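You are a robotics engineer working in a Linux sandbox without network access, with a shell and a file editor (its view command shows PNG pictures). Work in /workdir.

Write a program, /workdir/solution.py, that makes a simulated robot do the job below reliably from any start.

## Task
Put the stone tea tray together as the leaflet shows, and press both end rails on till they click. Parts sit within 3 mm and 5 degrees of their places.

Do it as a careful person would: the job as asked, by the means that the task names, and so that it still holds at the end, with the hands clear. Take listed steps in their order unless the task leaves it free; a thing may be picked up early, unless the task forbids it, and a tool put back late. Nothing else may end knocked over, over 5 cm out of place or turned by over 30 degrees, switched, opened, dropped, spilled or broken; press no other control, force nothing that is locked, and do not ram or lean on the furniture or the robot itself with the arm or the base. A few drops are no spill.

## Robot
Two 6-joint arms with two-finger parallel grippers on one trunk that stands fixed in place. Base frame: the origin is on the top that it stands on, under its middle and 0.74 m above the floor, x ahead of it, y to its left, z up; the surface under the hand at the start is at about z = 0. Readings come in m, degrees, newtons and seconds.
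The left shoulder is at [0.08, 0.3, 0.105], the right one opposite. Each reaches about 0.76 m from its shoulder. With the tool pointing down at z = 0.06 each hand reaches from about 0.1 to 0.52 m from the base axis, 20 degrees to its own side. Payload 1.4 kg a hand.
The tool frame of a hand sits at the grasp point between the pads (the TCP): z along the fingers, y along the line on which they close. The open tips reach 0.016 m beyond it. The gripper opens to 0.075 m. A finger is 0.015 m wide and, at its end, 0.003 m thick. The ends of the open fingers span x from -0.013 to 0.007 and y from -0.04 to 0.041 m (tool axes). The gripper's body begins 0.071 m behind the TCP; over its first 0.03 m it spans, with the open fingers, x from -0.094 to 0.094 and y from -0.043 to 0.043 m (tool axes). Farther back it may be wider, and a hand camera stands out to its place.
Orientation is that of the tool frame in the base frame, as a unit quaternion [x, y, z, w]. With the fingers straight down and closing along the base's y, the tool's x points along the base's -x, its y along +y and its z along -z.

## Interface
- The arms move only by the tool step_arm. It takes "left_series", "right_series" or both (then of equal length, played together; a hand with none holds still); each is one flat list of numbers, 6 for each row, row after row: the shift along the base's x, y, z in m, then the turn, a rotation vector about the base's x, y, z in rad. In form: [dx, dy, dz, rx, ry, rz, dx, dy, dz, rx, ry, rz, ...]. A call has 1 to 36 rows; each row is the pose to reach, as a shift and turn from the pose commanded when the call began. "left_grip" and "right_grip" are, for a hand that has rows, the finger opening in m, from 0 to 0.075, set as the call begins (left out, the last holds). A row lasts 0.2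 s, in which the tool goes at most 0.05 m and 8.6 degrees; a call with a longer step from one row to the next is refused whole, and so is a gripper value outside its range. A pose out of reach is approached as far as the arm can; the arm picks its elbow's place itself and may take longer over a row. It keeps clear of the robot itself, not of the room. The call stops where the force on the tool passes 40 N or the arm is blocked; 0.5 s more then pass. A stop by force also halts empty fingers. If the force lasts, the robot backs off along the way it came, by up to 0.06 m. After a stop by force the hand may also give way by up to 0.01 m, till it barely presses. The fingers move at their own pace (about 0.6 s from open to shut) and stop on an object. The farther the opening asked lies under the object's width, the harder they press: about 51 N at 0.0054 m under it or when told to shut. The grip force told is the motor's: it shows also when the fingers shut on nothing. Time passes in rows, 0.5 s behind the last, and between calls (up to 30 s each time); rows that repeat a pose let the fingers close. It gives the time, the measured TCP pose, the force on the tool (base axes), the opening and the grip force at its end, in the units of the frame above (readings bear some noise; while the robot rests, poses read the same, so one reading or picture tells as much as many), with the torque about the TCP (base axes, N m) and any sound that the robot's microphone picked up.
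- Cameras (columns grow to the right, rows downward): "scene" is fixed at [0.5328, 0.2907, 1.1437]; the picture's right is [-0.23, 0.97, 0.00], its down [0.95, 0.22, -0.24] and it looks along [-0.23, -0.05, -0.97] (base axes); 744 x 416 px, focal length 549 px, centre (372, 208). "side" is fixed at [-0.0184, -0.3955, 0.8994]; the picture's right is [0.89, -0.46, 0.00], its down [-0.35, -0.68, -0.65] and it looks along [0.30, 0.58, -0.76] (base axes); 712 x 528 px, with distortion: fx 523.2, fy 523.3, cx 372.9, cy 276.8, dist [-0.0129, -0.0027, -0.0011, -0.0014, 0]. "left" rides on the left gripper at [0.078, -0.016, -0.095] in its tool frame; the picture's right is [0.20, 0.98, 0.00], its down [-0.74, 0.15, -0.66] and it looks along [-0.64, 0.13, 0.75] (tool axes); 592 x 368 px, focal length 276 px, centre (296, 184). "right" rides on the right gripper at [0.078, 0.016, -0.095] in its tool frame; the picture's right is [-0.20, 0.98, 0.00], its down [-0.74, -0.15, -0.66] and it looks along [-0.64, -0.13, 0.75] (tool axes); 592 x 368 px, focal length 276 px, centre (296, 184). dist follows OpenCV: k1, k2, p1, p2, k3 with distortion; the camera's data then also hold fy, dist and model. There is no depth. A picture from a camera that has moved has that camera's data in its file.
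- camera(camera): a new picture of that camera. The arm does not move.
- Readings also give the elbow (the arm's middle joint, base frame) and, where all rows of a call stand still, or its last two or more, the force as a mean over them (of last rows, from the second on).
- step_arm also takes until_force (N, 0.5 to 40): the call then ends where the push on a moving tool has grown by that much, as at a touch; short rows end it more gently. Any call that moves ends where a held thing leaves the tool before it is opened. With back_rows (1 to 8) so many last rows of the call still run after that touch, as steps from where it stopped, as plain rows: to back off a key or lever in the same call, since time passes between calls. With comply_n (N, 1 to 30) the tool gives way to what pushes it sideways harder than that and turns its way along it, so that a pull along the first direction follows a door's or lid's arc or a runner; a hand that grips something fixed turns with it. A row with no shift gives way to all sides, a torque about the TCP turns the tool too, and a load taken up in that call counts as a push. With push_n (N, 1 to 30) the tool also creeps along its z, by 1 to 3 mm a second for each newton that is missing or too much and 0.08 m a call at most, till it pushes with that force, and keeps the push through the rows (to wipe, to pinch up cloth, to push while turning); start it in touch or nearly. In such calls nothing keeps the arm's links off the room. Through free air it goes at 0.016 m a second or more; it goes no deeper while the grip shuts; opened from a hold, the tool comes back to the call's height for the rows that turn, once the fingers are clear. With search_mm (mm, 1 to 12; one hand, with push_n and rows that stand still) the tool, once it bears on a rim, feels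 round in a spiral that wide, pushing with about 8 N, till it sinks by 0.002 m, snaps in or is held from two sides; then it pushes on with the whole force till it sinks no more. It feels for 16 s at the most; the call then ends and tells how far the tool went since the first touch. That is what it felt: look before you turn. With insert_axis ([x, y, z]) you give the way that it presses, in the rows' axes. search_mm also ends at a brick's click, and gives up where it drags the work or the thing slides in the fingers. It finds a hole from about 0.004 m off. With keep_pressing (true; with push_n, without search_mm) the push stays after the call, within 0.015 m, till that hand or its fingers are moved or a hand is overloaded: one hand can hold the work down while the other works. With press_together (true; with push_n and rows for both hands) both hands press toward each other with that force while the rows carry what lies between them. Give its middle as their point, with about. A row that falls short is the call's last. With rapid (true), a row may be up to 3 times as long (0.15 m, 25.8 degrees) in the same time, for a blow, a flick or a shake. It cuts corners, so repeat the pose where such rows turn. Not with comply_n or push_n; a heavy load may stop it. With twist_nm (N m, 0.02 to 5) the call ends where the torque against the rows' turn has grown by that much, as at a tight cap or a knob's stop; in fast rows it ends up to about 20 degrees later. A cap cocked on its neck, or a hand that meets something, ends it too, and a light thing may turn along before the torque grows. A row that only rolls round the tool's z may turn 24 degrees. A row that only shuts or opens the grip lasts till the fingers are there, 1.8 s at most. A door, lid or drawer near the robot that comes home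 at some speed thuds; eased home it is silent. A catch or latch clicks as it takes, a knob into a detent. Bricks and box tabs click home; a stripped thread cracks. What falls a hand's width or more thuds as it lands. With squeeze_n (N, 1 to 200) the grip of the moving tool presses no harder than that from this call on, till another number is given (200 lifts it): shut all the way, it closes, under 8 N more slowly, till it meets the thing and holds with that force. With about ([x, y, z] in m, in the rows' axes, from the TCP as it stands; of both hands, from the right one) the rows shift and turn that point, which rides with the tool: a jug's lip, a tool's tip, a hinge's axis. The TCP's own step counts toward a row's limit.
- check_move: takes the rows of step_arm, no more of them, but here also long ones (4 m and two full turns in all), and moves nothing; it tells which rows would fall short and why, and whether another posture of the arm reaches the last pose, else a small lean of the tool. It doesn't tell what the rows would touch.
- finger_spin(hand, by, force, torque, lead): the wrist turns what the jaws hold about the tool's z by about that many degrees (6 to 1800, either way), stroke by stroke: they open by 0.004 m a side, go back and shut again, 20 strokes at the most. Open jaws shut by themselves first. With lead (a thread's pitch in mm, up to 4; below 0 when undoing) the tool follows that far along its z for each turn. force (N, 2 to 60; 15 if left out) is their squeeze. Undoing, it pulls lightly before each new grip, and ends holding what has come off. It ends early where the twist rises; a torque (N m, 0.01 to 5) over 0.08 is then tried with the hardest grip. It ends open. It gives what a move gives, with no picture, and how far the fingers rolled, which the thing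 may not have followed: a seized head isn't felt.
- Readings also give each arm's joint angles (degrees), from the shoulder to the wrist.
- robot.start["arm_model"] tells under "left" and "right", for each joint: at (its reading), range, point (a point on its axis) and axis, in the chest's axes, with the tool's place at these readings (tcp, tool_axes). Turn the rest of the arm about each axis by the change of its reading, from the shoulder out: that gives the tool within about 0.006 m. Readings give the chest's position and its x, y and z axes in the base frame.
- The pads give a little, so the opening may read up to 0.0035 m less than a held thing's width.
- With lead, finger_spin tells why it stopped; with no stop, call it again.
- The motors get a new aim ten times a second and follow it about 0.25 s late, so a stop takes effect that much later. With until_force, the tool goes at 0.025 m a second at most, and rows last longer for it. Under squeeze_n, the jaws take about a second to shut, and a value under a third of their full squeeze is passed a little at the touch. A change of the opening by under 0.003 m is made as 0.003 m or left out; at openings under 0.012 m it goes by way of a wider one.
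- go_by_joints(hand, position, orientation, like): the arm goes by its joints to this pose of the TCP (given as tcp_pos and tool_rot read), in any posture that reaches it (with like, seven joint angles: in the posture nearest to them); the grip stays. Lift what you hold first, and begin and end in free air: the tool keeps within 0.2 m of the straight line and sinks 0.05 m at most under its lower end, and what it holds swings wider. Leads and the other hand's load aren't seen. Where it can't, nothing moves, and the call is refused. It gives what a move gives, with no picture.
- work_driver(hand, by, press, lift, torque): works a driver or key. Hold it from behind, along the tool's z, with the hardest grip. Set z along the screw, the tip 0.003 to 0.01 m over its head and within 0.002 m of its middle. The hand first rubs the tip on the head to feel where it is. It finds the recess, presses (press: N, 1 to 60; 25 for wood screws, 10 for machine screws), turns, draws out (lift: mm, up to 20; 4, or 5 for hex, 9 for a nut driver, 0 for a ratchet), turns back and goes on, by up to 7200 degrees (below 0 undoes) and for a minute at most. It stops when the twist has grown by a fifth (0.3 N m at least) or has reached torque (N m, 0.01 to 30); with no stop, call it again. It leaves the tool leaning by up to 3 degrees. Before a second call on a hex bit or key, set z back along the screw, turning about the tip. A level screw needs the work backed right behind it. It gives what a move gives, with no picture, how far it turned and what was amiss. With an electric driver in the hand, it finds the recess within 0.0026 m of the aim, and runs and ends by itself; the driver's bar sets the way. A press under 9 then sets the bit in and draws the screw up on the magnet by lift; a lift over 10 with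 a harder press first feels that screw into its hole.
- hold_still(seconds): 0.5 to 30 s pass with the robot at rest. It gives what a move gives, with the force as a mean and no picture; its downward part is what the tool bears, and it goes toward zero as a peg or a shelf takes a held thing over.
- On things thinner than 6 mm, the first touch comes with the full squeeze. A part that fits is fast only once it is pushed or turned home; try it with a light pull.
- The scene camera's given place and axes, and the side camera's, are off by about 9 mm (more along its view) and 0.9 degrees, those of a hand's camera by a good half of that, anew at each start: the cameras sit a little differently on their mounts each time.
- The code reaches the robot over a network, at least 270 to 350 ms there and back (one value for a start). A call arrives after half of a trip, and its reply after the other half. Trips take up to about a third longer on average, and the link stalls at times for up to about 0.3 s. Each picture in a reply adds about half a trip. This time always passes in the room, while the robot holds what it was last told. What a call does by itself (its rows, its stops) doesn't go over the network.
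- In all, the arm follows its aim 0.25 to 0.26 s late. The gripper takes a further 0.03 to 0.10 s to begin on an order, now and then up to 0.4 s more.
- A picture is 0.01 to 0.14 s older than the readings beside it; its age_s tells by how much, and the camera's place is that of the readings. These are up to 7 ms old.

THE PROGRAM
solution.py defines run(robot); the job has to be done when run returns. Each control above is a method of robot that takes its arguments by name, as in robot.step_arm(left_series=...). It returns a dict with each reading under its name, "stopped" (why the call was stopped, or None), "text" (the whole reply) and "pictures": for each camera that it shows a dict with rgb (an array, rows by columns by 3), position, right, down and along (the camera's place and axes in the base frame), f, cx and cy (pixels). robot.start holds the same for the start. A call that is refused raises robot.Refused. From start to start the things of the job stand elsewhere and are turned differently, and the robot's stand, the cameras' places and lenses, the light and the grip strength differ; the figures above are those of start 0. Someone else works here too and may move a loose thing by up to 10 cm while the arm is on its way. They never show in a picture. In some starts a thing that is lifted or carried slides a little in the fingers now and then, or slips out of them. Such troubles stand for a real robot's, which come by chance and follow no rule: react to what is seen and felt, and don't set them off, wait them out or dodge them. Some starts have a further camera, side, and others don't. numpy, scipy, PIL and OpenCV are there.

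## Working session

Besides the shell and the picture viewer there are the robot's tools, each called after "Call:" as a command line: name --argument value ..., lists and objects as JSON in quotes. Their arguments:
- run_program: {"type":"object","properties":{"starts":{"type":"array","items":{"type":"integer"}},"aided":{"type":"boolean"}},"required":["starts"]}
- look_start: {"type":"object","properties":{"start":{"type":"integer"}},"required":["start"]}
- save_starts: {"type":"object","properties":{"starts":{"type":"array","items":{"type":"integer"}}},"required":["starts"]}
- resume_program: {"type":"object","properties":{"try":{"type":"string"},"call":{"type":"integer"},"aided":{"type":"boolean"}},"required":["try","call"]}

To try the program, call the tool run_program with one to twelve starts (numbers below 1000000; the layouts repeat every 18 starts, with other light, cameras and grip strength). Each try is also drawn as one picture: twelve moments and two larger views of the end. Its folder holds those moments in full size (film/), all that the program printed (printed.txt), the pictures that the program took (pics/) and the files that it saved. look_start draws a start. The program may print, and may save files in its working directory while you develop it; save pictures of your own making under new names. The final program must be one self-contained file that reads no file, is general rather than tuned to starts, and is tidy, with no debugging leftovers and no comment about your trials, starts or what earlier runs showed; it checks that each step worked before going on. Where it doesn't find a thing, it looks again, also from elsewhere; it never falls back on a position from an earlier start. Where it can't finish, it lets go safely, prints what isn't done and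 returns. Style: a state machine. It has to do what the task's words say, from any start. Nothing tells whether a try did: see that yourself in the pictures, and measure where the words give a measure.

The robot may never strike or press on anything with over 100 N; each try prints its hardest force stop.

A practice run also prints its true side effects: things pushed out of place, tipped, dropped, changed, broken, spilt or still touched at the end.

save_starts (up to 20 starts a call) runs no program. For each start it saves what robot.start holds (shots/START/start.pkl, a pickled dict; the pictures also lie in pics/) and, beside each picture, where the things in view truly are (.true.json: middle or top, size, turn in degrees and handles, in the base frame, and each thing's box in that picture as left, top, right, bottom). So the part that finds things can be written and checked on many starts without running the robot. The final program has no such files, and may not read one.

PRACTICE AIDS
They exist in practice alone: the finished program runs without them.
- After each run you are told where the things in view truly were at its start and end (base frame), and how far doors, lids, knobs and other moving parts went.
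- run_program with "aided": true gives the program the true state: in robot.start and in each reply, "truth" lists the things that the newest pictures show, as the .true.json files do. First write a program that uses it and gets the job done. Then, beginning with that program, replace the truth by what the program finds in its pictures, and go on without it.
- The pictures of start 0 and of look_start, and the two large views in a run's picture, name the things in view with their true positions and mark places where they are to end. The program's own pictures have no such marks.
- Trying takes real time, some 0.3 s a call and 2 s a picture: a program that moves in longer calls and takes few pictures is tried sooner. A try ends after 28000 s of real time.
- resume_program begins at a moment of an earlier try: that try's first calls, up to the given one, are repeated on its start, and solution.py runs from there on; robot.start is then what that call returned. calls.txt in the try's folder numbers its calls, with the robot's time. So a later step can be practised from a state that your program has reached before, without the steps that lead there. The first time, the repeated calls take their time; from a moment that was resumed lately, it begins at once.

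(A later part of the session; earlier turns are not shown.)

```bash
cd /workdir && cat src/c_vision.py src/d_survey.py
```

```text
# ---------------------------------------------------------------- matching edges in a picture

Match = namedtuple("Match", "rows residual quality ends count pose")
EDGE_LEVEL = 8.0


def picture_pose(picture):
    axes = np.column_stack([picture[name] for name in ("right", "down", "along")])
    return pose(picture["position"], Rotation.from_matrix(axes).as_matrix())


class View:
    """One picture, the frame of the camera that took it, and masks of what the robot hides in it
    and of the edges that are already explained."""

    def __init__(self, picture, camera):
        self.camera, self.focal = camera, picture["f"]
        self.centre = np.array([picture["cx"], picture["cy"]]) - 0.5
        self.image = cv2.GaussianBlur(picture["rgb"].astype(np.float32), (0, 0), 0.6)
        self.hidden, self.explained = np.zeros((2, *self.image.shape[:2]), np.uint8)

    def project(self, points):
        return self.focal * points[..., :2] / np.maximum(points[..., 2:], 1e-3) + self.centre

    @staticmethod
    def unmarked(mask, pixels):
        index = np.clip(pixels, 0, np.array(mask.shape[::-1]) - 1).round().astype(int)
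        return mask[index[..., 1], index[..., 0]] == 0

    def shows(self, pixels, border=3):
        inside = ((pixels > border) & (pixels < np.array(self.hidden.shape[::-1]) - 1 - border)).all(-1)
        return inside & self.unmarked(self.hidden, pixels)

    def hide(self, points, margin):
        """Masks the convex outline of points that are given in the camera's frame."""
        hull = cv2.convexHull(self.project(points).clip(-5000, 5000).round().astype(np.int32))
        cv2.fillConvexPoly(self.hidden, hull, 1)
        cv2.polylines(self.hidden, [hull], True, 1, 2 * margin + 1)

    def explain(self, T, shape, blockers):
        """Marks the edges of a known thing, so that they aren't taken for those of another."""
        T = inverse(self.camera.world) @ T
        chosen = Matcher(self, shape, T, 0, blockers).visible(T)
        ends = [self.project(apply(T, shape.points + s * 4.5 * MM * shape.directions)[chosen]) for s in SIGNS]
        cv2.polylines(self.explained, list(np.stack(ends, 1).round().astype(np.int32)), False, 1, 2)

    def sample(self, pixels):
        return cv2.remap(self.image, pixels.astype(np.float32), None, cv2.INTER_LINEAR,
                         borderMode=cv2.BORDER_REPLICATE)


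def blocked(eye, points, boxes, grow):
    """Which lines of sight from the eye to the points pass through one of the boxes."""
    rays = (points - eye)[:, None]
    rays = np.where(np.abs(rays) < 1e-9, 1e-9, rays)
    a, b = (boxes[:, 0] - grow - eye) / rays, (boxes[:, 1] + grow - eye) / rays
    enter, leave = np.minimum(a, b).max(-1), np.maximum(a, b).min(-1)
    return ((enter < leave) & (enter < 1) & (leave > 0)).any(1)


class Matcher:
    """Finds the pose of a shape in the camera's frame, near a predicted pose of known covariance.
    The blockers are things that may hide it, each as its pose in the base frame and its kind."""

    def __init__(self, view, shape, predicted, cov, blockers=(), on_table=True):
        self.view, self.shape, self.predicted, self.on_table = view, shape, predicted, on_table
        self.cov = cov + np.diag(spread(0.05, 0.05, 0.05, 0.01, 0.01, 0.01) ** 2)
        self.stiffness = np.linalg.inv(self.cov)
        self.clear = np.ones(len(shape.points), bool)
        for T, kind in blockers:
            camera = inverse(T) @ view.camera.world
            self.clear &= ~blocked(camera[:3, 3], apply(camera @ predicted, shape.points), kind.shape.boxes, 0.8 * MM)

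    def visible(self, T):
        points = apply(T, self.shape.points)
        shown = self.clear & (points[:, 2] > 0.03) & self.view.shows(self.view.project(points))
        shown[shown] = ~blocked(inverse(T)[:3, 3], self.shape.points[shown], self.shape.boxes, -0.15 * MM)
        return np.flatnonzero(shown)

    def geometry(self, T, chosen):
        """Pixels of the samples, their edges' normals, and how a change of pose moves them across."""
        own = self.shape.points[chosen]
        points = apply(T, own)
        pixels = self.view.project(points)
        tangents = self.view.project(apply(T, own + 1e-4 * self.shape.directions[chosen])) - pixels
        normals = tangents[:, ::-1] * (-1, 1) / (np.linalg.norm(tangents, axis=1, keepdims=True) + 1e-12)
        depth = points[:, 2:]
        pull = np.hstack([normals, -(normals * points[:, :2]).sum(1, keepdims=True) / depth])
        pull = self.view.focal / depth * pull @ T[:3, :3]
        return pixels, normals, np.hstack([pull, np.cross(own, pull)])

    def strengths(self, T, chosen, pixels, normals, J, reach):
        """Edge strength across each sample, in steps of half a pixel."""
        shape = self.shape
        offsets = np.arange(-reach - 1, reach + 1.01, 0.5)
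        grid = pixels[:, None] + offsets[:, None] * normals[:, None]
        tangents = (normals[:, ::-1] * (1, -1))[:, None]
        colours = sum(self.view.sample(grid + k * tangents) for k in (-1.5, 0, 1.5)) / 3
        change = colours[:, 3:-1] - colours[:, 1:-3]
        strength = np.linalg.norm(change, axis=-1) / np.sqrt(colours[:, 2:-2].mean(-1) / 200 + 0.25)
        inward, contrast = shape.inward[chosen], shape.contrast[chosen]
        crease = shape.on_top[chosen] & (((inverse(T)[:3, 3] - shape.points[chosen]) * inward).sum(1) < 0)
        expected = np.where(crease, 1, contrast if self.on_table else np.maximum(contrast, 0))
        expected = expected * np.sign((J[:, :3] * inward).sum(1))
        signed = np.where(crease[:, None], change.sum(-1), change @ shape.colour) * expected[:, None]
        strength *= np.where(signed < 0, 0.15, 1) * self.view.unmarked(self.view.explained, grid[:, 2:-2])
        return offsets[2:-2], strength, self.view.shows(grid[:, 2:-2], 1)

    def search(self, T, scale, random):
        """Coarse-to-fine random search among the poses that the covariance allows."""
        chosen = self.visible(T)
        if len(chosen) < 8:
            return T
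        chosen = chosen[::1 + len(chosen) // 250]
        pixels, normals, J = self.geometry(T, chosen)
        root = np.linalg.cholesky(self.cov) * scale
        reach = int(np.clip(3 * np.percentile(np.linalg.norm(J @ root, axis=1), 95), 4, 60))
        offsets, strength, shown = self.strengths(T, chosen, pixels, normals, J, reach)
        score = shown * strength ** 2 / (strength ** 2 + 4 * EDGE_LEVEL ** 2)
        score = np.pad(score - 0.7 * gaussian_filter1d(score, 16, axis=1), ((0, 0), (1, 1)))
        score *= (6 / np.bincount(self.shape.edge[chosen])[self.shape.edge[chosen]].clip(3, 20))[:, None] ** 0.5
        so_far = log(inverse(self.predicted) @ T)
        steps = np.vstack([np.zeros(6), random.normal(size=(2500, 6)) @ root.T * 1.2])
        blur = reach / 10
        for _ in range(6):
            blurred = gaussian_filter1d(score, max(1, 2 * blur), axis=1) * max(1, blur) ** 0.7
            index = ((steps @ J.T + reach) * 2 + 1.5).astype(int).clip(0, len(offsets) + 1)
            total = blurred[np.arange(len(J)), index].sum(1)
            total -= 0.4 * (((steps + so_far) @ self.stiffness) * (steps + so_far)).sum(1)
            best = steps[np.argsort(-total)[:25]]
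            near = np.linalg.cholesky(np.linalg.inv(2 * self.stiffness + 5 * J.T @ J / len(J) / max(blur, 0.5) ** 2))
            steps = np.vstack([best, np.repeat(best, 32, 0) + random.normal(size=(800, 6)) @ near.T])
            blur *= 0.6
        return T @ exp(best[0])

    def refine(self, T):
        """Pulls each sample to its nearest edge; gives what the picture alone says of the pose."""
        for tolerance in (2.5, 1.7, 1.2, 1.0, 0.8):
            chosen = self.visible(T)
            if len(chosen) < 8:
                return None
            pixels, normals, J = self.geometry(T, chosen)
            offsets, strength, shown = self.strengths(T, chosen, pixels, normals, J, 6)
            before, middle, after = strength[:, :-2], strength[:, 1:-1], strength[:, 2:]
            sure = (middle > before) & (middle >= after) & shown[:, :-2] & shown[:, 2:]
            sure = sure * middle ** 2 / (middle ** 2 + EDGE_LEVEL ** 2)
            peak = np.arange(len(J)), (sure / (1 + (offsets[1:-1] / tolerance / 1.5) ** 2)).argmax(1)
            bulge = np.minimum((before - 2 * middle + after)[peak], -1e-6)
            found = offsets[1:-1][peak[1]] + 0.25 * np.clip((before - after)[peak] / bulge, -1, 1)
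            edge = self.shape.edge[chosen]
            vague = self.shape.vague * self.view.focal / apply(T, self.shape.points[chosen])[:, 2]
            so_far, step = log(inverse(self.predicted) @ T), np.zeros(6)
            for _ in range(3):
                miss = found - J @ step
                support = sure[peak] / (1 + miss ** 2 / (tolerance ** 2 + 2 * vague ** 2)) ** 2
                weight = support / (0.3 + (0.035 + vague ** 2) * np.bincount(edge, support)[edge])
                information, pull = (J.T * weight) @ J, (J.T * weight) @ found
                step = np.linalg.solve(information + self.stiffness, pull - self.stiffness @ so_far)
            T = T @ exp(step)
        values, vectors = np.linalg.eigh(information)
        values = np.sqrt(values.clip(1e-3))
        rows = values[:, None] * vectors.T
        agrees = sure[peak] * (np.abs(miss) < np.hypot(1.25, 2 * vague))
        across = np.abs(self.shape.directions[chosen, 1]) > 0.9
        ends = agrees[across].mean() if across.sum() > 2 else None
        self.detail = (chosen, pixels, normals, found, miss, agrees, J)
        return Match(rows, vectors.T @ pull / values + rows @ so_far, agrees.mean(), ends, len(chosen), T)

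    def run(self):
        T, random = self.predicted, np.random.default_rng(0)
        chosen = self.visible(T)
        if len(chosen) < 8:
            return None
        J = self.geometry(T, chosen)[2]
        doubt = np.sqrt(((J @ self.cov) * J).sum(1).max())
        for scale in (1, 0.6, 0.3)[:np.searchsorted((1.2, 3, 10), doubt)]:
            T = self.search(T, scale, random)
        return self.refine(T)


# ---------------------------------------------------------------- finding things on the table

Plate = namedtuple("Plate", "image seen")
PLATE_ORIGIN, PLATE_STEP, PLATE_SIZE = np.array([-0.06, -0.95]), 2.5 * MM, (350, 760)


class Sighting:
    """A thing as a fixed camera saw it; its place follows what is learnt about that camera."""

    def __init__(self, kind, T, score=1.0, camera=None, to_camera=np.eye(4)):
        self.kind, self.score, self.camera = kind, score, camera
        self.seen, self.height = to_camera @ T, T[2, 3]

    @property
    def pose(self):
        if self.camera is None:
            return self.seen
        T, eye = self.camera.world @ self.seen, self.camera.world[:3, 3]
        return pose(eye + (T[:3, 3] - eye) * (self.height - eye[2]) / (T[2, 3] - eye[2])) @ turn("z", heading(T))


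def plate_points():
    return PLATE_ORIGIN + PLATE_STEP * np.stack(np.meshgrid(*map(np.arange, PLATE_SIZE), indexing="ij"), -1)


def flatten(view, height):
    """The level plane at a height, as a view shows it where the robot leaves it free."""
    points = apply(inverse(view.camera.world), np.dstack([plate_points(), np.full(PLATE_SIZE, height)]))
    pixels = view.project(points)
    seen = view.shows(pixels, 1) & (points[..., 2] > 0.05)
    return Plate(view.sample(pixels) * seen[..., None], seen)


def strip(x0, x1, y, count):
    return np.column_stack([np.linspace(x0, x1, count), np.full(count, y)]) * MM


def ring(x, y, count):
    """Points round a rectangle, leaving out its corners."""
    along, across = (strip(20 - a, a - 20, b, count) for a, b in ((x, y), (y, x)))
    return np.vstack([along, -along, across[:, ::-1], -across[:, ::-1]])


class Overview:
    """Colour cues in a view of the table, and templates that find the things in them."""

    def __init__(self, view):
        self.low, self.high = flatten(view, 0.012), flatten(view, 0.05)
        self.source, self.eye = (view.camera, inverse(view.camera.world)), view.camera.world[:3, 3]
        bare, self.table_colour = self.bare_table()
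        self.cues = {**self.colour_cues(self.low), "stone": self.colour_cues(self.high)["stone"]}
        _, labels, stats, _ = cv2.connectedComponentsWithStats(cv2.morphologyEx(bare, cv2.MORPH_OPEN, np.ones((7, 7))))
        large = np.flatnonzero(stats[1:, cv2.CC_STAT_AREA] > 0.15 * stats[1:, cv2.CC_STAT_AREA].max(initial=0)) + 1
        if not len(large):
            raise Setback("the table is not in sight")
        self.top = np.zeros(PLATE_SIZE, np.uint8)
        cv2.fillConvexPoly(self.top, cv2.convexHull(cv2.findNonZero(np.isin(labels, large).astype(np.uint8))), 1)
        self.open = cv2.erode(self.top, np.ones((3, 3))).astype(np.float32)
        for foot, size in (((0, 0, 0.02), 0.04), ((0.06, 0.3, 0), 0.1), ((0.06, -0.3, 0), 0.1)):
            self.claim(pose(foot), np.array([-0.04, -size, 0]), np.array([0.04, size, 0]), 0)

    def bare_table(self):
        """Where the table is bare, and its colour everywhere, as light and soft shadows shade it."""
        x, y = plate_points().transpose(2, 0, 1)
        logs = np.log(self.low.image + 1)
        tints = cv2.blur(np.diff(logs, axis=-1), (3, 3))
        ahead = self.low.seen & (x > 0.05) & (x < 0.5) & (np.abs(y) < 0.45)
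        if ahead.sum() < 500:
            raise Setback("the table is not in sight")
        samples = tints[ahead][::7]
        crowd = [(np.abs(samples - tint).max(1) < 0.06).sum() for tint in samples[::20]]
        bare = self.low.seen & (np.abs(tints - samples[::20][np.argmax(crowd)]).max(-1) < 0.09)
        colour = np.median(logs[bare & ahead], axis=0)
        bare &= logs[..., 0] > colour[0] - 1
        for _ in range(3):
            for radius, trust in ((51, 1e-3), (21, 0.05)):
                near = [cv2.blur(cv2.blur(field.astype(np.float32), (radius, radius)), (radius, radius))
                        for field in (logs * bare[..., None], bare)]
                colour = (near[0] + trust * colour) / (near[1][..., None] + trust)
            bare = self.low.seen & (np.abs(tints - np.diff(colour, axis=-1)).max(-1) < 0.06)
            bare &= np.abs(logs - colour)[..., 0] < 0.25
        return bare.astype(np.uint8), np.exp(colour)

    def colour_cues(self, plate):
        red, green, blue = ((plate.image + 1) / self.table_colour).transpose(2, 0, 1)
        hue = np.log(green / red)
        grey = ((hue - 0.12) / 0.12).clip(0, 1)
        pale = np.minimum(green - 1, 2.5 * (green - blue)).clip(-0.05, 0.6)
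        too_light = np.maximum(pale - 0.12, green - 1.4).clip(0)
        cues = {"table": ((0.17 - hue) / 0.07).clip(0, 1) * ((red - 0.3) / 0.15).clip(0, 1),
                "pale": pale,
                "dark": (0.5 * (0.85 - red).clip(0) + hue.clip(-0.1, 0.25) - 3 * too_light).clip(-0.02),
                "stone": grey * ((0.85 - red) / 0.15).clip(0, 1),
                "white": grey * ((np.minimum(green, blue) - 0.9) / 0.4).clip(0, 1) * ((blue / green - 0.85) / 0.1).clip(0, 1)}
        return {name: np.where(plate.seen, cue, np.nan).astype(np.float32) for name, cue in cues.items()}

    @staticmethod
    def cells(places, points):
        """Plate coordinates of template points, for rows of x, y and heading."""
        cos, sin = np.cos(places[:, 2:] * DEG), np.sin(places[:, 2:] * DEG)
        x = places[:, :1] + cos * points[:, 0] - sin * points[:, 1] - PLATE_ORIGIN[0]
        y = places[:, 1:2] + sin * points[:, 0] + cos * points[:, 1] - PLATE_ORIGIN[1]
        return (y / PLATE_STEP).astype(np.float32), (x / PLATE_STEP).astype(np.float32)

    def read(self, cue, places, points):
        image = self.cues[cue] if isinstance(cue, str) else cue
        return cv2.remap(image, *self.cells(places, points), cv2.INTER_LINEAR,
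                         borderMode=cv2.BORDER_CONSTANT, borderValue=np.nan)

    def share(self, cue, places, points, unseen=0.4):
        return np.nan_to_num(self.read(cue, places, points), nan=unseen).mean(1)

    def bar_score(self, places, cue, length, width):
        """How well a bar stands out from both its flanks along its length, and not beyond."""
        beyond = length / 2 + np.array([8, 15, 22])
        stations = np.concatenate([np.linspace(5 - length / 2, length / 2 - 5, 16), beyond, -beyond])
        one, other, *flanks, free = (
            self.read(image, places, np.column_stack([stations, np.full(len(stations), y)]) * MM)
            for image, y in ((cue, 5 - width / 2), (cue, width / 2 - 5), (cue, -width / 2 - 8), (cue, width / 2 + 8), (self.open, 0)))
        ridge = (np.minimum(one, other) - np.fmax(*flanks).clip(0)) / (np.maximum(one, other) + 0.06)
        ridge = np.nan_to_num(1.3 * ridge.clip(-0.15) * free, nan=0.25)
        return 0.8 * ridge[:, :16].mean(1) + 0.2 * ridge[:, [0, 15]].mean(1) - 0.6 * ridge[:, 16:].clip(0).mean(1)

    def score(self, kind, places):
        if kind is TRAY:
            return (self.share("stone", places, ring(128, 95, 8)) + 0.3 * self.share("stone", places, ring(132, 99, 8))
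                    - 0.3 * self.share("stone", places, ring(141, 108, 8)) - 0.7 * self.share("stone", places, ring(165, 132, 8)))
        if kind is PAN:
            floor = self.share("white", places, np.vstack([ring(95, 62, 6), ring(55, 30, 3)]))
            return (floor - self.share("table", places, ring(112, 79, 8)) - 0.7 * self.share("white", places, ring(126, 93, 8))
                    - 0.4 * self.share("white", places, strip(-18, 18, 0, 5)) + 0.3 * self.share("table", places, ring(126, 93, 8)))
        length, width = (kind.shape.high - kind.shape.low)[:2] / MM
        return self.bar_score(places, "pale" if kind.shape.colour is YELLOW else "dark", length, width)

    def leaflet_score(self, places):
        """The leaflet's white foot, with no white before it or beyond its ends."""
        foot = self.share("white", places, np.vstack([strip(-200, 200, y, 14)[:, ::-1] for y in (4, 9)]))
        before = self.share("white", places, np.vstack([strip(-200, 200, y, 14)[:, ::-1] for y in (-6, -14)]))
        beside = self.share("white", places, np.vstack([strip(220, 250, 6, 3)[:, ::-1] * (1, s) for s in SIGNS]))
        facing = np.cos((places[:, 2] - np.arctan2(places[:, 1], places[:, 0] + 0.5) / DEG) * DEG) > 0.7
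        return (foot - before - 0.3 * beside) * facing

    def best_places(self, score, seeds, spacing, angles, count):
        """Local maxima of a template's score, from starting points on a grid."""
        centres = plate_points()[::spacing, ::spacing][seeds[::spacing, ::spacing]]
        if not len(centres):
            return []
        rough = np.array([score(np.column_stack([centres, np.full(len(centres), a)])) for a in angles])
        places, values = np.column_stack([centres, angles[rough.argmax(0)]]), rough.max(0)
        random, found = np.random.default_rng(0), []
        while len(found) < count and values.max() > 0.1:
            place = start = places[values.argmax()]
            for scale in (2, 1, 0.5, 0.3):
                steps = random.normal(size=(300, 3)) * (5 * MM, 2 * MM, 1) * scale
                steps[:, :2] = steps[:, :2] @ turn("z", place[2])[:2, :2].T
                tries = np.vstack([place, place + steps])
                place = tries[score(tries).argmax()]
            found.append((score(place[None])[0], place))
            offsets = (places[:, :2] - start[:2]) @ turn("z", place[2])[:2, :2]
            values[(np.abs(offsets) < (0.06, 0.012)).all(1)] = 0
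        return sorted(found, key=lambda entry: -entry[0])

    def claim(self, T, low, high, margin):
        """Takes the patch that a thing covers out of the search for others."""
        corners = apply(T, list(itertools.product(*zip(low - margin, high + margin))))
        corners = self.eye + (corners - self.eye) * ((0.012 - self.eye[2]) / (corners[:, 2] - self.eye[2]))[:, None]
        cells = ((corners[:, :2] - PLATE_ORIGIN) / PLATE_STEP).round().astype(np.int32)
        cv2.fillConvexPoly(self.open, cv2.convexHull(np.ascontiguousarray(cells[:, ::-1])), 0)

    def sighting(self, kind, value, place):
        """Moves a find from the plane that it was made in to the height of the thing's top."""
        plane, top = (0.05, 0.054) if kind is TRAY else (0.012, kind.rest + kind.shape.high[2] - 3 * MM)
        centre = self.eye[:2] + (place[:2] - self.eye[:2]) * (top - self.eye[2]) / (plane - self.eye[2])
        return Sighting(kind, shift(*centre, kind.rest) @ turn("z", place[2]), value, *self.source)

    def find_leaflet(self):
        seeds = (self.cues["white"] > 0.5) & (cv2.dilate(self.top, np.ones((9, 9))) > 0) & (plate_points()[..., 0] > 0.3)
        for value, place in self.best_places(self.leaflet_score, seeds, 3, np.arange(-60.0, 61, 3), 3)[:1]:
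            if value > 0.45:
                T = shift(*place[:2]) @ turn("z", place[2])
                self.claim(T, np.array([0, -0.21, 0]), np.array([0.3, 0.21, 0.02]), 0.01)
                return Sighting(LEAFLET, T, value, *self.source)
        return None

    def find(self, kinds, limit, counts):
        """The best places for things of these kinds, none of them on the patch of another."""
        finds = []
        for kind in kinds:
            seeds, spacing, step = self.open > 0, 4, 6.0
            if kind not in (TRAY, PAN):
                cue = np.nan_to_num(self.cues["pale" if kind.shape.colour is YELLOW else "dark"])
                seeds, spacing, step = seeds & (cv2.GaussianBlur(cue, (0, 0), 1) > 0.05), 2, 3.0
            finds += [(value, place, kind) for value, place in self.best_places(
                lambda places: self.score(kind, places), seeds, spacing, np.arange(0, 180, step), 2 * counts[kind] + 2)]
        sightings = []
        for value, place, kind in sorted(finds, key=lambda entry: -entry[0]):
            free = self.share(self.open, place[None], strip(-50, 50, 0, 9), 0)[0]
            if value > limit and free > 0.6 and sum(s.kind is kind for s in sightings) < counts[kind]:
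                sightings.append(self.sighting(kind, value, place))
                self.claim(sightings[-1].pose, kind.shape.low, kind.shape.high, 3 * MM)
        return sightings
```

```bash
cd /workdir && cat src/e_arm.py src/f_plan.py
```

```text
# ---------------------------------------------------------------- moving an arm

class Arm:
    """Moves one arm along paths of joint angles, and takes its hand camera's pictures."""
    FRICTION = np.array([0.22, 0.6, 0.4, 0.2, 0.38, 0.2])
    SAG = np.array([0, 0.12, 0, 0, 0, 0])
    WIDE_OPEN = 0.075

    def __init__(self, robot, estimate, hand):
        self.robot, self.hand, self.base = robot, hand, arm_base(hand)
        self.reply = robot.start
        self.tool = Tool(estimate, hand, self.joints())
        self.camera = Frame(estimate, camera_mount(hand), spread(3, 3, 6, 0.35, 0.35, 0.35), self.tool)
        self.aim, self.aim_known, self.clicked = self.tool.q, False, False

    @property
    def gap(self):
        return self.reply[self.hand + "_finger_gap"]

    def joints(self):
        """The joint readings, with their rounding evened out by the reading of the TCP."""
        side, read = SIDE[self.hand], self.reply[self.hand + "_joint angles"]
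        q = np.array([-side * read[0], read[1], read[3], read[4], side * (read[5] - 90), side * read[6]], float)
        frames = links(self.base, q)
        J = np.cross(frames[range(6), :3, JOINT_AXES], frames[6, :3, 3] - frames[:6, :3, 3]).T * DEG
        miss = self.reply[self.hand + "_tcp_pos"] - frames[6, :3, 3]
        return q + np.linalg.solve(J.T @ J + np.eye(6) / 600 ** 2, J.T @ miss)

    def note(self, reply, path):
        """Takes in a reply, and works out from the commanded path where the backlash lies."""
        q, slack = self.tool.q, self.tool.slack
        self.reply = reply
        self.clicked |= any(sound in str(reply.get("heard")) for sound in ("click", "snap"))
        for aim in path:
            dragged = np.clip(q, aim + self.SAG - self.FRICTION, aim + self.SAG + self.FRICTION)
            q, slack = dragged, np.clip(slack + (dragged - q) / 0.14, -1, 1)
        reached = self.joints()
        self.tool.moved_to(reached, slack if np.abs(path[-1] - path[0]).max() > 3 else None)
        self.aim = path[-1]
        if reply["stopped"] or any("out of reach" in key for key in reply):
            self.aim, self.aim_known = reached, False

    def series(self, path):
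        """The rows that lead through a path, counted from the commanded pose."""
        start, poses = links(self.base, self.aim)[6], [links(self.base, q)[6] for q in path]
        rows = [np.concatenate([T[:3, 3] - start[:3, 3], log(T @ inverse(start))[3:]]) for T in poses]
        return {self.hand + "_series": np.ravel(rows).tolist()}

    def clears_itself(self, q):
        """Asks the robot whether the arm has room for a pose near its shoulder, and a little more."""
        if np.linalg.norm((links(self.base, q)[6] - self.base)[:2, 3]) > 0.21:
            return True
        path = np.linspace(self.aim, q + (0, -1, 1, 0, 0, 0), 9)[1:]
        return "body" not in self.robot.check_move(**self.series(path))["text"]

    def play(self, path, **options):
        """Commands one row for each set of joint angles; gives the reason of a stop, if any."""
        path = [q for a, b in zip([self.aim, *path], path) for q in steps(self.base, a, b, 0.044)]
        for first in range(0, len(path), 36):
            part = path[first:first + 36]
            reply = self.robot.step_arm(**self.series(part), **options)
            self.note(reply, [self.aim, *part])
            if reply["stopped"]:
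                return reply["stopped"]
        return None

    def follow(self, path, **options):
        stopped = self.play(path, **options)
        if stopped:
            raise Setback(f"the {self.hand} arm was stopped: {stopped}")

    def drag(self, start, goal):
        """The extra command that overcomes the friction of the joints that have to move."""
        return np.sign(goal - start) * self.FRICTION * (np.abs(goal - start) > 0.08)

    def landing(self, goal, drag):
        return [goal - self.SAG + share * drag for share in (1, 1, 0.5, 0)]

    def glide(self, goal, step=6 * MM, **options):
        """A short, exact move."""
        start = self.tool.q
        drag = self.drag(start, goal)
        goal = np.where(drag == 0, start, goal - self.tool.errors[2] * (np.sign(drag) - self.tool.slack))
        self.follow([*(steps(self.base, start, goal, step) - self.SAG + drag), *self.landing(goal, drag)], **options)

    def trace(self, goals):
        """Follows a fine path that turns often, making up for friction and backlash at each turn."""
        ways = np.diff([self.tool.q, *goals], axis=0).clip(-0.05, 0.05) / 0.05
        path = goals - self.SAG + ways * self.FRICTION - self.tool.errors[2] * (ways - self.tool.slack)
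        self.follow([*path, goals[-1] - self.SAG])

    def insist(self, goal):
        """A slow move against a resistance: the command leads by as much as the joints lag."""
        lead = np.zeros(6)
        for aim in [*steps(self.base, self.tool.q, goal, 8 * MM), *[goal] * 8]:
            command = (aim + lead).clip(JOINT_MIN, JOINT_MAX)
            self.follow([*steps(self.base, self.aim, command, 8 * MM), command])
            lead += 0.7 * (aim - self.tool.q)
            if stride(self.base, self.tool.q, goal, 6 * MM) < 1:
                return

    def press(self, forces):
        """Presses straight down, harder and harder, till a click is heard."""
        start, lead = self.tool.q, bracing(self.tool.frames)
        for force in forces:
            command = (start + force * lead + self.drag(start, start + lead)).clip(JOINT_MIN, JOINT_MAX)
            if self.clicked or self.play([*steps(self.base, self.aim, command, 6 * MM), command]):
                return

    def travel(self, corners, **options):
        """A long move through free air, by way of the given joint angles."""
        fine = densify([self.aim + self.SAG, *corners], 2.0)
        way = np.cumsum([0] + [stride(self.base, a, b, 0.03) + 1e-6 for a, b in zip(fine, fine[1:])])
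        count = int(way[-1]) + 4
        speed = np.minimum(np.minimum(np.arange(count) + 1, count - np.arange(count)), 3)
        marks = np.cumsum(speed) / speed.sum() * way[-1]
        path = np.column_stack([np.interp(marks, way, column) for column in fine.T]) - self.SAG
        self.follow([*path, *self.landing(fine[-1], self.drag(fine[max(-4, -len(fine))], fine[-1]))], **options)
        if not self.aim_known:
            self.fix_aim()

    def fix_aim(self):
        """Sets the commanded pose outright, since rows only count from it."""
        T = links(self.base, self.aim)[6]
        try:
            reply = self.robot.go_by_joints(hand=self.hand, position=T[:3, 3].tolist(),
                                            orientation=Rotation.from_matrix(T[:3, :3]).as_quat().tolist())
        except self.robot.Refused:
            return
        self.aim_known = True
        self.note(reply, [self.aim])

    def relax(self):
        """Takes away what the arm presses with."""
        self.follow([*steps(self.base, self.aim, self.tool.q - self.SAG, 0.012)])

    def opening(self, gap):
        return {self.hand + "_grip": float(min(gap, self.WIDE_OPEN))}

    def grip(self, gap):
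        self.play([self.aim], **self.opening(gap))

    def look(self):
        return View(self.robot.camera(camera=self.hand)["pictures"][self.hand], self.camera)

    def hide_fingers(self, view):
        to_camera = inverse(self.camera.local)
        view.hide(apply(to_camera, PALM * MM), 3)
        for solid, side in itertools.product(FINGER_SOLIDS, SIGNS):
            view.hide(apply(to_camera, (solid * MM + (0, self.gap / 2, 0)) * (1, side, 1)), 3)
        return view

    def hide_from(self, view):
        """Masks this arm in the picture of a fixed camera."""
        to_camera, cube = inverse(view.camera.world), np.array(list(itertools.product(SIGNS, repeat=3)))
        joints = [self.base[:3, 3] * (1, 1, 0), *self.tool.frames[1:5, :3, 3]]
        for a, b, radius in zip(joints, joints[1:], (0.03, 0.035, 0.045, 0.04)):
            view.hide(apply(to_camera, np.vstack([a + radius * cube, b + radius * cube])), 2)
        for box in (((-0.09, 0.015), (-0.065, 0.065), (-0.17, 0.016)), ((0, 0.11), (-0.035, 0.035), (-0.13, -0.08))):
            view.hide(apply(to_camera @ self.tool.world, list(itertools.product(*box))), 2)


def stride(base, start, goal, step):
    """How many rows of this length a move between two sets of joint angles takes."""
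    change = log(inverse(links(base, start)[6]) @ links(base, goal)[6])
    return max(np.linalg.norm(change[:3]), np.linalg.norm(change[3:]) * 0.31, np.abs(goal - start).max() * 0.004) / step


def steps(base, start, goal, step):
    return np.linspace(start, goal, 2 + int(stride(base, start, goal, step)))[1:]


def densify(corners, step):
    path = [corners[0]]
    for a, b in zip(corners, corners[1:]):
        path += list(np.linspace(a, b, 2 + int(np.abs(b - a).max() / step))[1:])


# ---------------------------------------------------------------- planning

Plan = namedtuple("Plan", "cost arm hold pick target")
LEAFLET_LEAN = 36
FIXTURES = np.array([[(-1, -1, -1), (1, 1, -0.002)], [(0, 0, 0), (0, 0, 1.2)],
                     [(0.06, 0.3, 0), (0.06, 0.3, 0.11)], [(0.06, -0.3, 0), (0.06, -0.3, 0.11)]])
FIXTURE_RADII = (0, 0.04, 0.054, 0.054)
GRIPPER_BODY = np.array([*itertools.product((-90, -55, -20, 15), (-45, 0, 45), (-66, -100)),
                         *itertools.product((-80, -10), (-35, 35), (-140, -180)),
                         *itertools.product((70, 106), (-36, 0, 36), (-89, -125))]) * MM
FINGER_LEVELS = ((16, 3.1, -8), (6, 4.3, -13), (-12, 7.5, -29), (-24, 12.6, -40), (-35, 17.2, -50), (-56, 27, -70))
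FINGER_SKIN = np.array([(x, y, z) for z, y, back in FINGER_LEVELS for x in np.linspace(back, 6, 4)]) * MM
LEANS = (0, 8, -10, 16, -20, 24, -30, 32)
EASY_LEAN = 10
LINK_RADIUS = 0.045
CRUISE = 0.12
ROOM = 2.5
EASY = 4.0
PEG = 11 * MM
MARGIN = 11 * MM


def skin(shape):
    """Points along the edges of a shape's outer box."""
    counts = np.ceil((shape.high - shape.low) / 0.02).astype(int) + 1
    points = np.array(list(itertools.product(*map(np.linspace, shape.low, shape.high, counts))))
    return points[((points == shape.low) | (points == shape.high)).sum(1) >= 2]


def hand_points(gap):
    fingers = FINGER_SKIN + (0, gap / 2, 0)
    return np.vstack([fingers, fingers * (1, -1, 1), GRIPPER_BODY])


def hold_pose(kind, offset, end, lean):
    """The tool in the frame of a part that it holds, offset towards the end that its camera is over."""
    height = kind.grip.depth + 7 * MM * abs(np.sin(lean * DEG))
    return turn("z", end) @ shift(-offset, 0, height) @ turn("y", -lean) @ DOWN @ shift(z=-FINGERTIP)


def holds(kind, offsets, leans=LEANS):
    """The ways to hold a part, as (cost, tool pose in its frame)."""
    for offset, end, lean in itertools.product(offsets, (0, 180), leans):
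        yield (lean / (10 if lean > 0 else 16)) ** 2 + offsets.index(offset), hold_pose(kind, offset, end, lean)


def rolls(grip):
    """The ways to tip the hand over a part's long axis, so little that the closing fingers set
    the part straight, as (cost, change of the hold)."""
    for roll in (0, 6, -6, 12, -12):
        rise = (grip.width / 2 + 8 * MM) * abs(np.sin(roll * DEG))
        if rise < 3.2 * MM:
            yield abs(roll) / 3, shift(z=grip.depth + rise) @ turn("x", roll) @ shift(z=-grip.depth)


def reach(arm, T):
    """Joint readings for a tool pose, if it is well within the arm's range."""
    q, outward = arm.tool.readings_for(T), (T - arm.base)[:2, 3]
    farther = solve_joints(arm.base, shift(*outward * 8 * MM / np.linalg.norm(outward)) @ T)
    return q if joint_room(q) > ROOM and joint_room(farther) > 0 else None


def lean_needed(arm, tray, places):
    """How far the hand has to lean for the most awkward of these places in a tray."""
    def serves(kind, seat, lean):
        return any(all(reach(arm, shift(z=height) @ tray @ seat @ hold) is not None for height in (0, kind.fit.entry + 0.01))
                   for _, hold in holds(kind, kind.grip.offsets, [lean]))
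    return max(next((abs(lean) for lean in LEANS if serves(*place, lean)), 90) for place in places)


def raised(arm, T, height, radius=1.0):
    """Joint angles above a tool pose, drawn in to a radius and leaning as much as they must."""
    outward = T[:2, 3] - arm.base[:2, 3]
    bearing = turn("z", np.arctan2(outward[1], outward[0]) / DEG)
    centre = arm.base[:2, 3] + outward * np.clip(radius / np.linalg.norm(outward), 0, 1)
    for lean in range(0, 46, 3):
        tilt = bearing @ turn("y", -lean) @ bearing.T
        q = arm.tool.readings_for(shift(*centre, max(height, T[2, 3])) @ tilt @ pose(rotation=T[:3, :3]))
        if q is not None and q[3] < JOINT_MAX[3] - ROOM and q[3] > JOINT_MIN[3] + ROOM:
            return q.clip(JOINT_MIN + ROOM, JOINT_MAX - ROOM)
    return None


def lifted(arm, height):
    """Joint angles with the tool at a height above where it is, as straight above it as can be."""
    q, swing = raised(arm, arm.tool.world, height), max(0, height - arm.tool.world[2, 3]) / 0.4 / DEG
    return arm.tool.q - (0, swing, 0, 0, 0, 0) if q is None else q


class Planner:
    """Finds grasps, viewpoints and routes among things, each a pose and its kind."""

    def __init__(self, things):
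        obstacles = [(np.eye(4), FIXTURES), *((T, kind.shape.boxes) for T, kind in things)]
        self.into = np.array([inverse(T) for T, boxes in obstacles for _ in boxes])
        self.boxes = np.concatenate([boxes for _, boxes in obstacles])
        self.radii = np.pad(FIXTURE_RADII, (0, len(self.boxes) - len(FIXTURES)))[:, None]

    def distance(self, points, first=0):
        local = points @ self.into[first:, :3, :3].transpose(0, 2, 1) + self.into[first:, None, :3, 3]
        outside = np.maximum(self.boxes[first:, :1] - local, local - self.boxes[first:, 1:]).clip(0)
        return (np.sqrt(np.square(outside).sum(-1)) - self.radii[first:]).min(0)

    def clearance(self, arm, path, points):
        """Least distance of the forearm and of points that ride with the tool from all obstacles."""
        frames = np.array([links(arm.tool.base.local, q + arm.tool.errors[0]) for q in path])
        carried = points @ frames[:, 6, :3, :3].transpose(0, 2, 1) + frames[:, None, 6, :3, 3]
        forearm = np.linspace(frames[:, 2, :3, 3], frames[:, 3, :3, 3], 5)
        return min(self.distance(carried.reshape(-1, 3)).min(), self.distance(forearm.reshape(-1, 3)).min() - LINK_RADIUS)

    def route(self, arm, goal, gap, load):
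        """Corners of a clear way to the goal: straight if it is near, else over the top."""
        points, start = np.vstack([hand_points(gap), *load]), arm.tool.q
        here, there = arm.tool.world, arm.tool.at(goal)
        options = [[start, goal]] if stride(arm.base, start, goal, 0.15) < 1 else []
        for height, radius in ((CRUISE, 1), (CRUISE + 0.02, 0.36), (0.17, 0.3), (0.2, 0.24), (0.25, 0.3)):
            options.append([lifted(arm, CRUISE), raised(arm, here, height, radius),
                            raised(arm, there, height, radius), raised(arm, there, CRUISE)])
        best, widest = None, 1 * MM
        for corners in options:
            if all(q is not None for q in corners):
                margin = self.clearance(arm, densify(corners, 4), points)
                if margin > max(3 * MM, min(0.022, self.clearance(arm, [corners[0], corners[-1]], points) - 2 * MM)):
                    return [*corners, goal]
                if margin > widest:
                    best, widest = [*corners, goal], margin
        if best is None:
            raise Setback(f"the {arm.hand} arm has no clear way")
        return best

    def strain(self, arm, T, gap, rise):
        """What it costs to work at a tool pose and to rise from it; infinite if it can't be done."""
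        q, above = reach(arm, T), reach(arm, shift(z=rise) @ T)
        if q is None or above is None or raised(arm, T, CRUISE) is None:
            return np.inf
        tips = self.distance(apply(T, hand_points(gap)[:2 * len(FINGER_SKIN)])).min()
        body = self.clearance(arm, [q], GRIPPER_BODY)
        if tips < 0.5 * MM or body < 6 * MM or not arm.clears_itself(q):
            return np.inf
        return (max(0, 1 - tips / (5 * MM)) + 3 * max(0, 1 - body / 0.02)
                + max(0, 1 - min(joint_room(q), joint_room(above)) / 8) + (q[5] / 150) ** 2)

    def picks(self, arm, kind, source, offsets=None):
        """The ways to take a part where it lies, as (cost, hold, tool pose in the part's frame)."""
        found = []
        for cost, hold in holds(kind, offsets or kind.grip.offsets):
            for extra, roll in rolls(kind.grip):
                total = cost + extra + self.strain(arm, source @ roll @ hold, kind.grip.width + MARGIN, 0.025)
                if total < np.inf:
                    found.append((total, hold, roll @ hold))
                    break
        return sorted(found, key=lambda entry: entry[0])

    def transfer(self, arm, kind, picks, target, rise, care=0):
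        """The cheapest of some picks that also sets the part down at a target, either way round;
        `care` weighs how much a leaning hand hinders that."""
        best = Plan(np.inf, arm, None, None, None)
        for cost, hold, pick in picks:
            for turned in (target, target @ turn("z", 180)):
                if cost < best.cost:
                    total = cost + care * 66 * (1 + hold[2, 2]) + self.strain(arm, turned @ hold, kind.grip.width, rise)
                    best = Plan(total, arm, hold, pick, turned) if total < best.cost else best
        return best

    def relay(self, offers, kind, taker, seat):
        """A move to a free spot on the table, from which another arm or a better grasp does the rest;
        `offers` holds the picks of each arm, and the seat is None if it is of no account yet."""
        edges, best = skin(kind.shape), Plan(np.inf, None, None, None, None)
        grid = itertools.product(np.arange(0.14, 0.53, 0.025), np.arange(-0.55, 0.56, 0.025), range(0, 180, 15))
        spots = np.array([shift(x, y, min(kind.rest, PEG)) @ turn("z", angle) for x, y, angle in grid])
        for arm, picks in offers.items():
            far = np.array([np.linalg.norm(spots[:, :2, 3] - a.base[:2, 3], axis=1) for a in (arm, taker)])
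            order, tries = np.argsort(np.abs(far - 0.3).max(0)), 60
            for spot in spots[order]:
                if not picks or not tries or best.cost < picks[0][0] + 1:
                    break
                if self.distance(apply(spot, edges), 1).min() > 0.02:
                    tries -= 1
                    first = self.transfer(arm, kind, picks[:6], spot, 0.03)
                    if first.cost < best.cost:
                        again = self.picks(taker, kind, spot)
                        rest = self.transfer(taker, kind, again, spot if seat is None else seat, kind.fit.entry).cost
                        if rest < EASY and first.cost + rest < best.cost:
                            best = first._replace(cost=first.cost + rest)
        return best

    def fingertips_on(self, arm, spot):
        """The tool in the frame of a spot that its shut fingers press on, with little load on the wrist."""
        def cost(tool):
            q = reach(arm, spot @ tool)
            if q is None:
                return np.inf
            lead = 30 * bracing(links(arm.base, q))
            return (self.strain(arm, spot @ tool, 0, 0.03) + np.abs(lead[3:]).sum() / 4 + 20 * (1 + tool[2, 2])
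                    + max(0, -joint_room(q + lead)))
        return min((turn("z", yaw) @ turn("y", -lean) @ DOWN @ shift(z=-FINGERTIP)
                    for lean in (0, 8, -8, 16, -16, 24, -24, 32) for yaw in range(0, 360, 20)), key=cost)

    def tray_shift(self, arm, tray, places):
        """The shortest free move of the tray that makes its places easiest to reach; None if none helps."""
        inward = (arm.base - tray)[:3, 3] * (1, 1, 0) * np.sign(apart(arm.base, tray) - 0.3)
        best, move = lean_needed(arm, tray, places), None
        for length, angle in itertools.product((0.022, 0.032, 0.042), (0, 20, -20, 45, -45)):
            step = apply(turn("z", angle), inward) / np.linalg.norm(inward)
            if self.distance(apply(pose(step * length + 0.013 * UP) @ tray, skin(TRAY.shape)), 1).min() > 9 * MM:
                lean = max(EASY_LEAN, lean_needed(arm, pose(step * (length - 5 * MM)) @ tray, places))
                lean -= length * np.cos(angle * DEG) * (lean > EASY_LEAN)
                if lean < best:
                    best, move = lean, step * length
        return move

    def tray_handle(self, arm, tray, move):
        """The plan to shift the tray by one of its walls: in line with its middle, and with room
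        for the wrist to brace itself."""
        best = Plan(np.inf, arm, None, None, None)
        for wall in WALLS:
            for cost, hold, pick in self.picks(arm, WALL, tray @ wall):
                q = reach(arm, pose(move) @ tray @ wall @ pick)
                if q is not None and np.allclose(hold, pick):
                    lever = np.cross((tray @ wall @ pick - tray)[:3, 3], move)[2] / np.linalg.norm(move)
                    cost += abs(lever) / 0.03 + max(0, q[3] - 62) / 3
                    best = Plan(cost, arm, wall, pick, pose(move)) if cost < best.cost else best
        return best

    def resting(self, T, shape):
        """The pose in which a shape comes to rest if it falls straight down."""
        x, y = shape.high[:2]
        under = np.array(list(itertools.product(np.linspace(-x, x, 41), np.linspace(-y, y, 5))))
        heights = np.arange(0, 0.07, 2 * MM)
        solid = [self.distance(apply(level(T, z), np.pad(under, ((0, 0), (0, 1))))) < 1 * MM for z in heights]
        ground = (solid * heights[:, None]).max(0)
        slopes = [(-0.5, 0.5), (-6 * y, 6 * y), (0, None)]
        along, across, height = linprog((0, 0, 1), -np.column_stack([under, np.ones(len(under))]), -ground, bounds=slopes).x
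        return level(T, height) @ turn("y", -np.arctan(along) / DEG) @ turn("x", np.arctan(across) / DEG)

    def viewpoints(self, arm, shape, T, margin):
        """Joint angles from which the hand camera shows a shape, as (worth, angles), best first."""
        points, found = apply(T, skin(shape)), []
        top = apply(T, (0, 0, shape.high[2]))
        for yaw, back, height, lean in itertools.product(range(0, 360, 30), (0, 0.04, 0.08, 0.15, 0.24, 0.33),
                                                        (0.08, 0.12), (-15, 0, 15)):
            tool = pose(top) @ turn("z", heading(T) + yaw) @ shift(-back, 0, height) @ turn("y", -lean) @ DOWN
            q = solve_joints(arm.tool.base.local, tool)
            if joint_room(q) > 8:
                seen = apply(inverse(tool @ arm.camera.local), points)
                slope = seen[:, :2] / seen[:, 2:].clip(1e-3)
                inside = (np.abs(slope[:, 0]) < 1) & (np.abs(slope[:, 1]) < 0.62)
                sharpness = (tool @ arm.camera.local)[2, 3] - top[2]
                worth = inside.mean() ** 2 * (sharpness / np.square(seen).sum(1)).mean() ** 0.5
                found.append((worth, q - arm.tool.errors[0]))
        found = sorted(found, key=lambda entry: -entry[0])[:80]
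        return [(worth, q) for worth, q in found
                if worth > 0.3 and self.clearance(arm, [q], hand_points(Arm.WIDE_OPEN)) > margin]
```

```bash
cd /workdir && cat src/g_senses.py
```

```text
# ---------------------------------------------------------------- what is known of the table

Place = namedtuple("Place", "kind seat")
FREE = np.inf
STILL = spread()
NUDGED = spread(12, 6, yaw=4)
PERCHED = spread(12, 8, 15, 8, 7, 4)


def merit(match):
    if match is None:
        return 0.0
    return match.quality if match.ends is None else 0.75 * match.quality + 0.25 * match.ends


def pegs_shown(view, T, shape):
    """Whether a shape at a pose in the camera's frame has its pale pegs there; None if that is not in view."""
    verdicts = []
    for peg in shape.pegs[~blocked(inverse(T)[:3, 3], shape.pegs, shape.boxes, 0)]:
        spots = peg + np.array([(x, y, 0) for x in (-2, 0, 2) for y in (-2, 0, 2)]) * MM
        pixels = view.project(apply(T, np.vstack([spots, (peg[0] * 0.8, 0, shape.high[2])])))
        if view.shows(pixels).all():
            green = view.sample(pixels[None])[0, :, 1]
            verdicts.append(green[:-1].max() > 1.8 * green[-1] + 10)
    return any(verdicts) if verdicts else None


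def same_place(A, B):
    """Whether two poses of a bar are about the same, either way round."""
    return (np.abs((inverse(A) @ B)[1, [0, 3]]) < (0.15, 9 * MM)).all() and apart(A, B) < 0.04


class Senses:
    """What is known of the table, and how pictures add to it."""

    def __init__(self, robot):
        self.robot, self.filter = robot, Filter()
        self.arms = [Arm(robot, self.filter, hand) for hand in SIDE]
        scene = picture_pose(robot.start["pictures"]["scene"])
        self.overhead = Frame(self.filter, scene, spread(7, 7, 12, 0.9, 0.9, 0.9))
        self.tray, self.part = (Frame(self.filter, np.eye(4), STILL) for _ in range(2))
        self.kind = self.leaflet = None
        self.tray_known = False
        self.loose, self.seated, self.refuted = [], [], []

    @property
    def holder(self):
        return next((arm for arm in self.arms if self.part.parent is arm.tool), None)

    def tray_things(self):
        things = [(self.tray.world @ seat, kind) for kind, seat in self.seated]
        return [(self.tray.world, TRAY), *things] if self.tray_known else []

    def loose_things(self):
        things = [(thing.pose, thing.kind) for thing in self.loose]
        return things + ([(self.leaflet.pose @ turn("y", LEAFLET_LEAN), LEAFLET)] if self.leaflet else [])

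    def part_things(self):
        return [(self.part.world, self.kind)] if self.kind else []

    def planner(self, with_part=False):
        return Planner(self.loose_things() + self.tray_things() + self.part_things() * with_part)

    def over_tray(self, T):
        return (np.abs((inverse(self.tray.world) @ T)[:2, 3]) < TRAY.shape.high[:2]).all()

    def missing(self, kind):
        """How many parts of a kind are neither seated nor being worked on."""
        taken = [place.kind.name for place in self.seated] + [self.kind and self.kind.name]
        return len(kind.seats) - taken.count(kind.name)

    def adopt(self, frame, sighting):
        """Sets a frame to a sighting, tied to the camera that made it."""
        rest = spread(z=2, roll=3, pitch=0.7) if sighting.kind is RAIL else spread(z=0.5, roll=0.15, pitch=0.15)
        if sighting.camera is None:
            frame.reset(sighting.pose, rest + spread(4, 4, yaw=2))
            return
        frame.reset(sighting.pose, rest + spread(150, 150, yaw=20))
        x, y, z = (inverse(frame.world) @ sighting.camera.world)[:3, 3]
        rows = np.array([[1, 0, -x / z, 0, 0, 0], [0, 1, -y / z, 0, 0, 0], [0, 0, 0, 0, 0, 1]])
        self.filter.update(rows / [[5 * MM], [3.5 * MM], [1.5 * DEG]] @ frame.against(sighting.camera), np.zeros(3))

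    def match(self, view, frame, shape, doubts, blockers, on_table, good):
        """Matches a shape in a view. Each doubt is a way in which the thing may have moved; it is
        tried while the match is not good, and believed where it explains the picture clearly better."""
        J, predicted = frame.against(view.camera), inverse(view.camera.world) @ frame.world
        best = believed = None
        for doubt in doubts:
            if merit(best) < good:
                cov = J @ self.filter.cov @ J.T + covariance(doubt)
                match = Matcher(view, shape, predicted, cov, blockers, on_table).run()
                if merit(match) > merit(best) + 0.08:
                    best, believed = match, doubt
        return best, believed

    def measure(self, view, frame, shape, doubts, blockers, on_table=True, enough=0.55, good=0.9, news=True):
        """Takes a match in, if it is good enough. A view that is no news counts only if it shows a move."""
        match, believed = self.match(view, frame, shape, doubts, blockers, on_table, good)
        if merit(match) < enough:
            return None
        if news or believed is not doubts[0]:
            frame.loosen(believed)
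            self.filter.update(match.rows @ frame.against(view.camera), match.residual)
        return match

    def look(self, arm):
        """A picture from the hand; open fingers in it tell how the camera sits on the gripper."""
        view = arm.look()
        if arm.gap > 0.07:
            J = adjoint(inverse(arm.tool.world)) @ (arm.tool.jacobian() - arm.camera.jacobian())
            match = Matcher(view, finger_shape(arm.gap), inverse(arm.camera.local), J @ self.filter.cov @ J.T).run()
            if match and match.quality > 0.45 and self.filter.surprise(match.rows @ J / 2, match.residual / 2) < 16:
                self.filter.update(match.rows @ J / 2, match.residual / 2)
        return arm.hide_fingers(view)

    def look_from_above(self):
        view = View(self.robot.camera(camera="scene")["pictures"]["scene"], self.overhead)
        for arm in self.arms:
            arm.hide_from(view)
        return view

    def see_tray(self, view, doubts=(STILL, spread(4, 4, yaw=1.5), spread(35, 35, yaw=8))):
        blockers = self.tray_things()[1:] + self.part_things() + self.loose_things()[len(self.loose):]
        return self.measure(view, self.tray, TRAY.shape, doubts, blockers, enough=0.5, good=0.85)

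    def part_on_table(self):
        return self.part.parent is None and not self.over_tray(self.part.world)

    def see_part(self, view, doubts, **limits):
        return self.measure(view, self.part, self.kind.shape, doubts, self.tray_things(), self.part_on_table(), **limits)

    def see_held(self, view, news):
        """Looks whether the part has slid or swivelled between the fingers."""
        pads = adjoint(pose(apply(inverse(self.part.local), (0, 0, 13 * MM))))
        slides = (STILL, pads * spread(1, 0, 1, 0, 0.5), pads * spread(3, 0, 3, 0, 3), pads * spread(8, 0, 4, 0, 10))
        return self.see_part(view, slides, enough=0.45, good=0.75, news=news)

    def see_neighbours(self, view, T, distance):
        """Puts right where the loose things near a pose lie."""
        for number, thing in enumerate(self.loose):
            if apart(thing.pose, T) < distance:
                cov = covariance(spread(5, 3, 1, 0.5, 0.5, 1.5))
                match = Matcher(view, thing.kind.shape, inverse(view.camera.world) @ thing.pose, cov, self.tray_things()).run()
                if merit(match) > 0.75 and match.ends:
                    self.loose[number] = Sighting(thing.kind, view.camera.world @ match.pose, thing.score)

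    def recognise(self, view):
        """Tells in which of its postures a view shows the part, and how well; the part's frame
        stays that of the upright part."""
        trials = []
        for number, (kind, offset) in enumerate(POSTURES[self.kind]):
            self.part.move(offset)
            match, doubt = self.match(view, self.part, kind.shape, (STILL, NUDGED, PERCHED), self.tray_things(),
                                      self.part_on_table(), 0.85)
            self.part.move(inverse(offset))
            pegs = match and pegs_shown(view, match.pose, kind.shape)
            worth = merit(match) + {True: 0.25, False: -0.25, None: 0}[pegs] - 0.05 * (number > 0) - 0.05 * (doubt is PERCHED)
            trials.append((worth, number, doubt))
            if trials[0][0] > 0.85:
                break
        worth, number, doubt = max(trials, key=lambda trial: trial[0])
        if worth < 0.55:
            return None, worth
        kind, offset = POSTURES[self.kind][number]
        self.part.move(offset)
        self.measure(view, self.part, kind.shape, [doubt], self.tray_things(), self.part_on_table(), enough=0.3)
        self.part.move(inverse(offset))
        return number, worth

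    def comb(self, view, kind, T):
        """Finds a part that has fallen near a pose, on the table or on other things."""
        if self.tray_known:
            self.see_tray(view)
        self.see_neighbours(view, T, 0.3)
        for place, known in self.tray_things() + self.loose_things()[:len(self.loose)]:
            view.explain(place, known.shape, [thing for thing in self.tray_things() if thing[1] is not known])
        planner, to_camera, best = self.planner(), inverse(view.camera.world), None
        for y, yaw, x in itertools.product((0, 25, -25, 50, -50), (0, 20, -20), (0, 45, -45)):
            seed = planner.resting(T @ exp(spread(x, y, yaw=yaw)), kind.shape) @ shift(z=min(kind.rest, PEG / 2))
            cov = covariance(spread(20, 10, 5, 5, 3, 8))
            match = Matcher(view, kind.shape, to_camera @ seed, cov, self.tray_things(), False).run()
            if merit(match) > merit(best) and match.count > 20 and not self.is_refuted(view.camera.world @ match.pose):
                best = match
            if merit(best) > 0.8:
                break
        return Sighting(kind, view.camera.world @ best.pose) if merit(best) > 0.4 else None

    def is_refuted(self, T):
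        return any(same_place(T, other) for other in self.refuted)

    def find_tray(self, view):
        for sighting in Overview(view).find([TRAY], 0.3, {TRAY: 1}):
            before = self.tray.world
            self.adopt(self.tray, sighting)
            if self.tray.world[:3, 0] @ before[:3, 0] < 0:
                self.tray.move(turn("z", 180))
            self.tray_known = self.see_tray(view, [STILL]) is not None

    def find_loose(self, overview):
        """The things in an overview that are not known yet."""
        for T, kind in self.tray_things()[:1] + self.loose_things()[:len(self.loose)]:
            overview.claim(T, kind.shape.low, kind.shape.high, 3 * MM)
        wanted = {BLOCK: 2, **{kind: self.missing(kind) for kind in LEAFLET_STEPS}}
        counts = {kind: count and count + len(self.refuted) - sum(thing.kind is kind for thing in self.loose)
                  for kind, count in wanted.items()}
        groups = (([PAN], 0.5), ([BEARER, PALE_SLAT], 0.45), ([RAIL, DARK_SLAT], 0.35), ([BLOCK], 0.7))
        return [thing for kinds, limit in groups
                for thing in overview.find([kind for kind in kinds if counts[kind] > 0], limit, counts)]

    def survey(self):
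        """Finds the tray and all that lies about in a picture of the scene camera."""
        view = self.look_from_above()
        if not (self.tray_known and self.see_tray(view)):
            self.tray_known = False
            self.find_tray(view)
        overview, self.loose = Overview(view), []
        self.leaflet = overview.find_leaflet() or self.leaflet
        self.loose = self.find_loose(overview)
```

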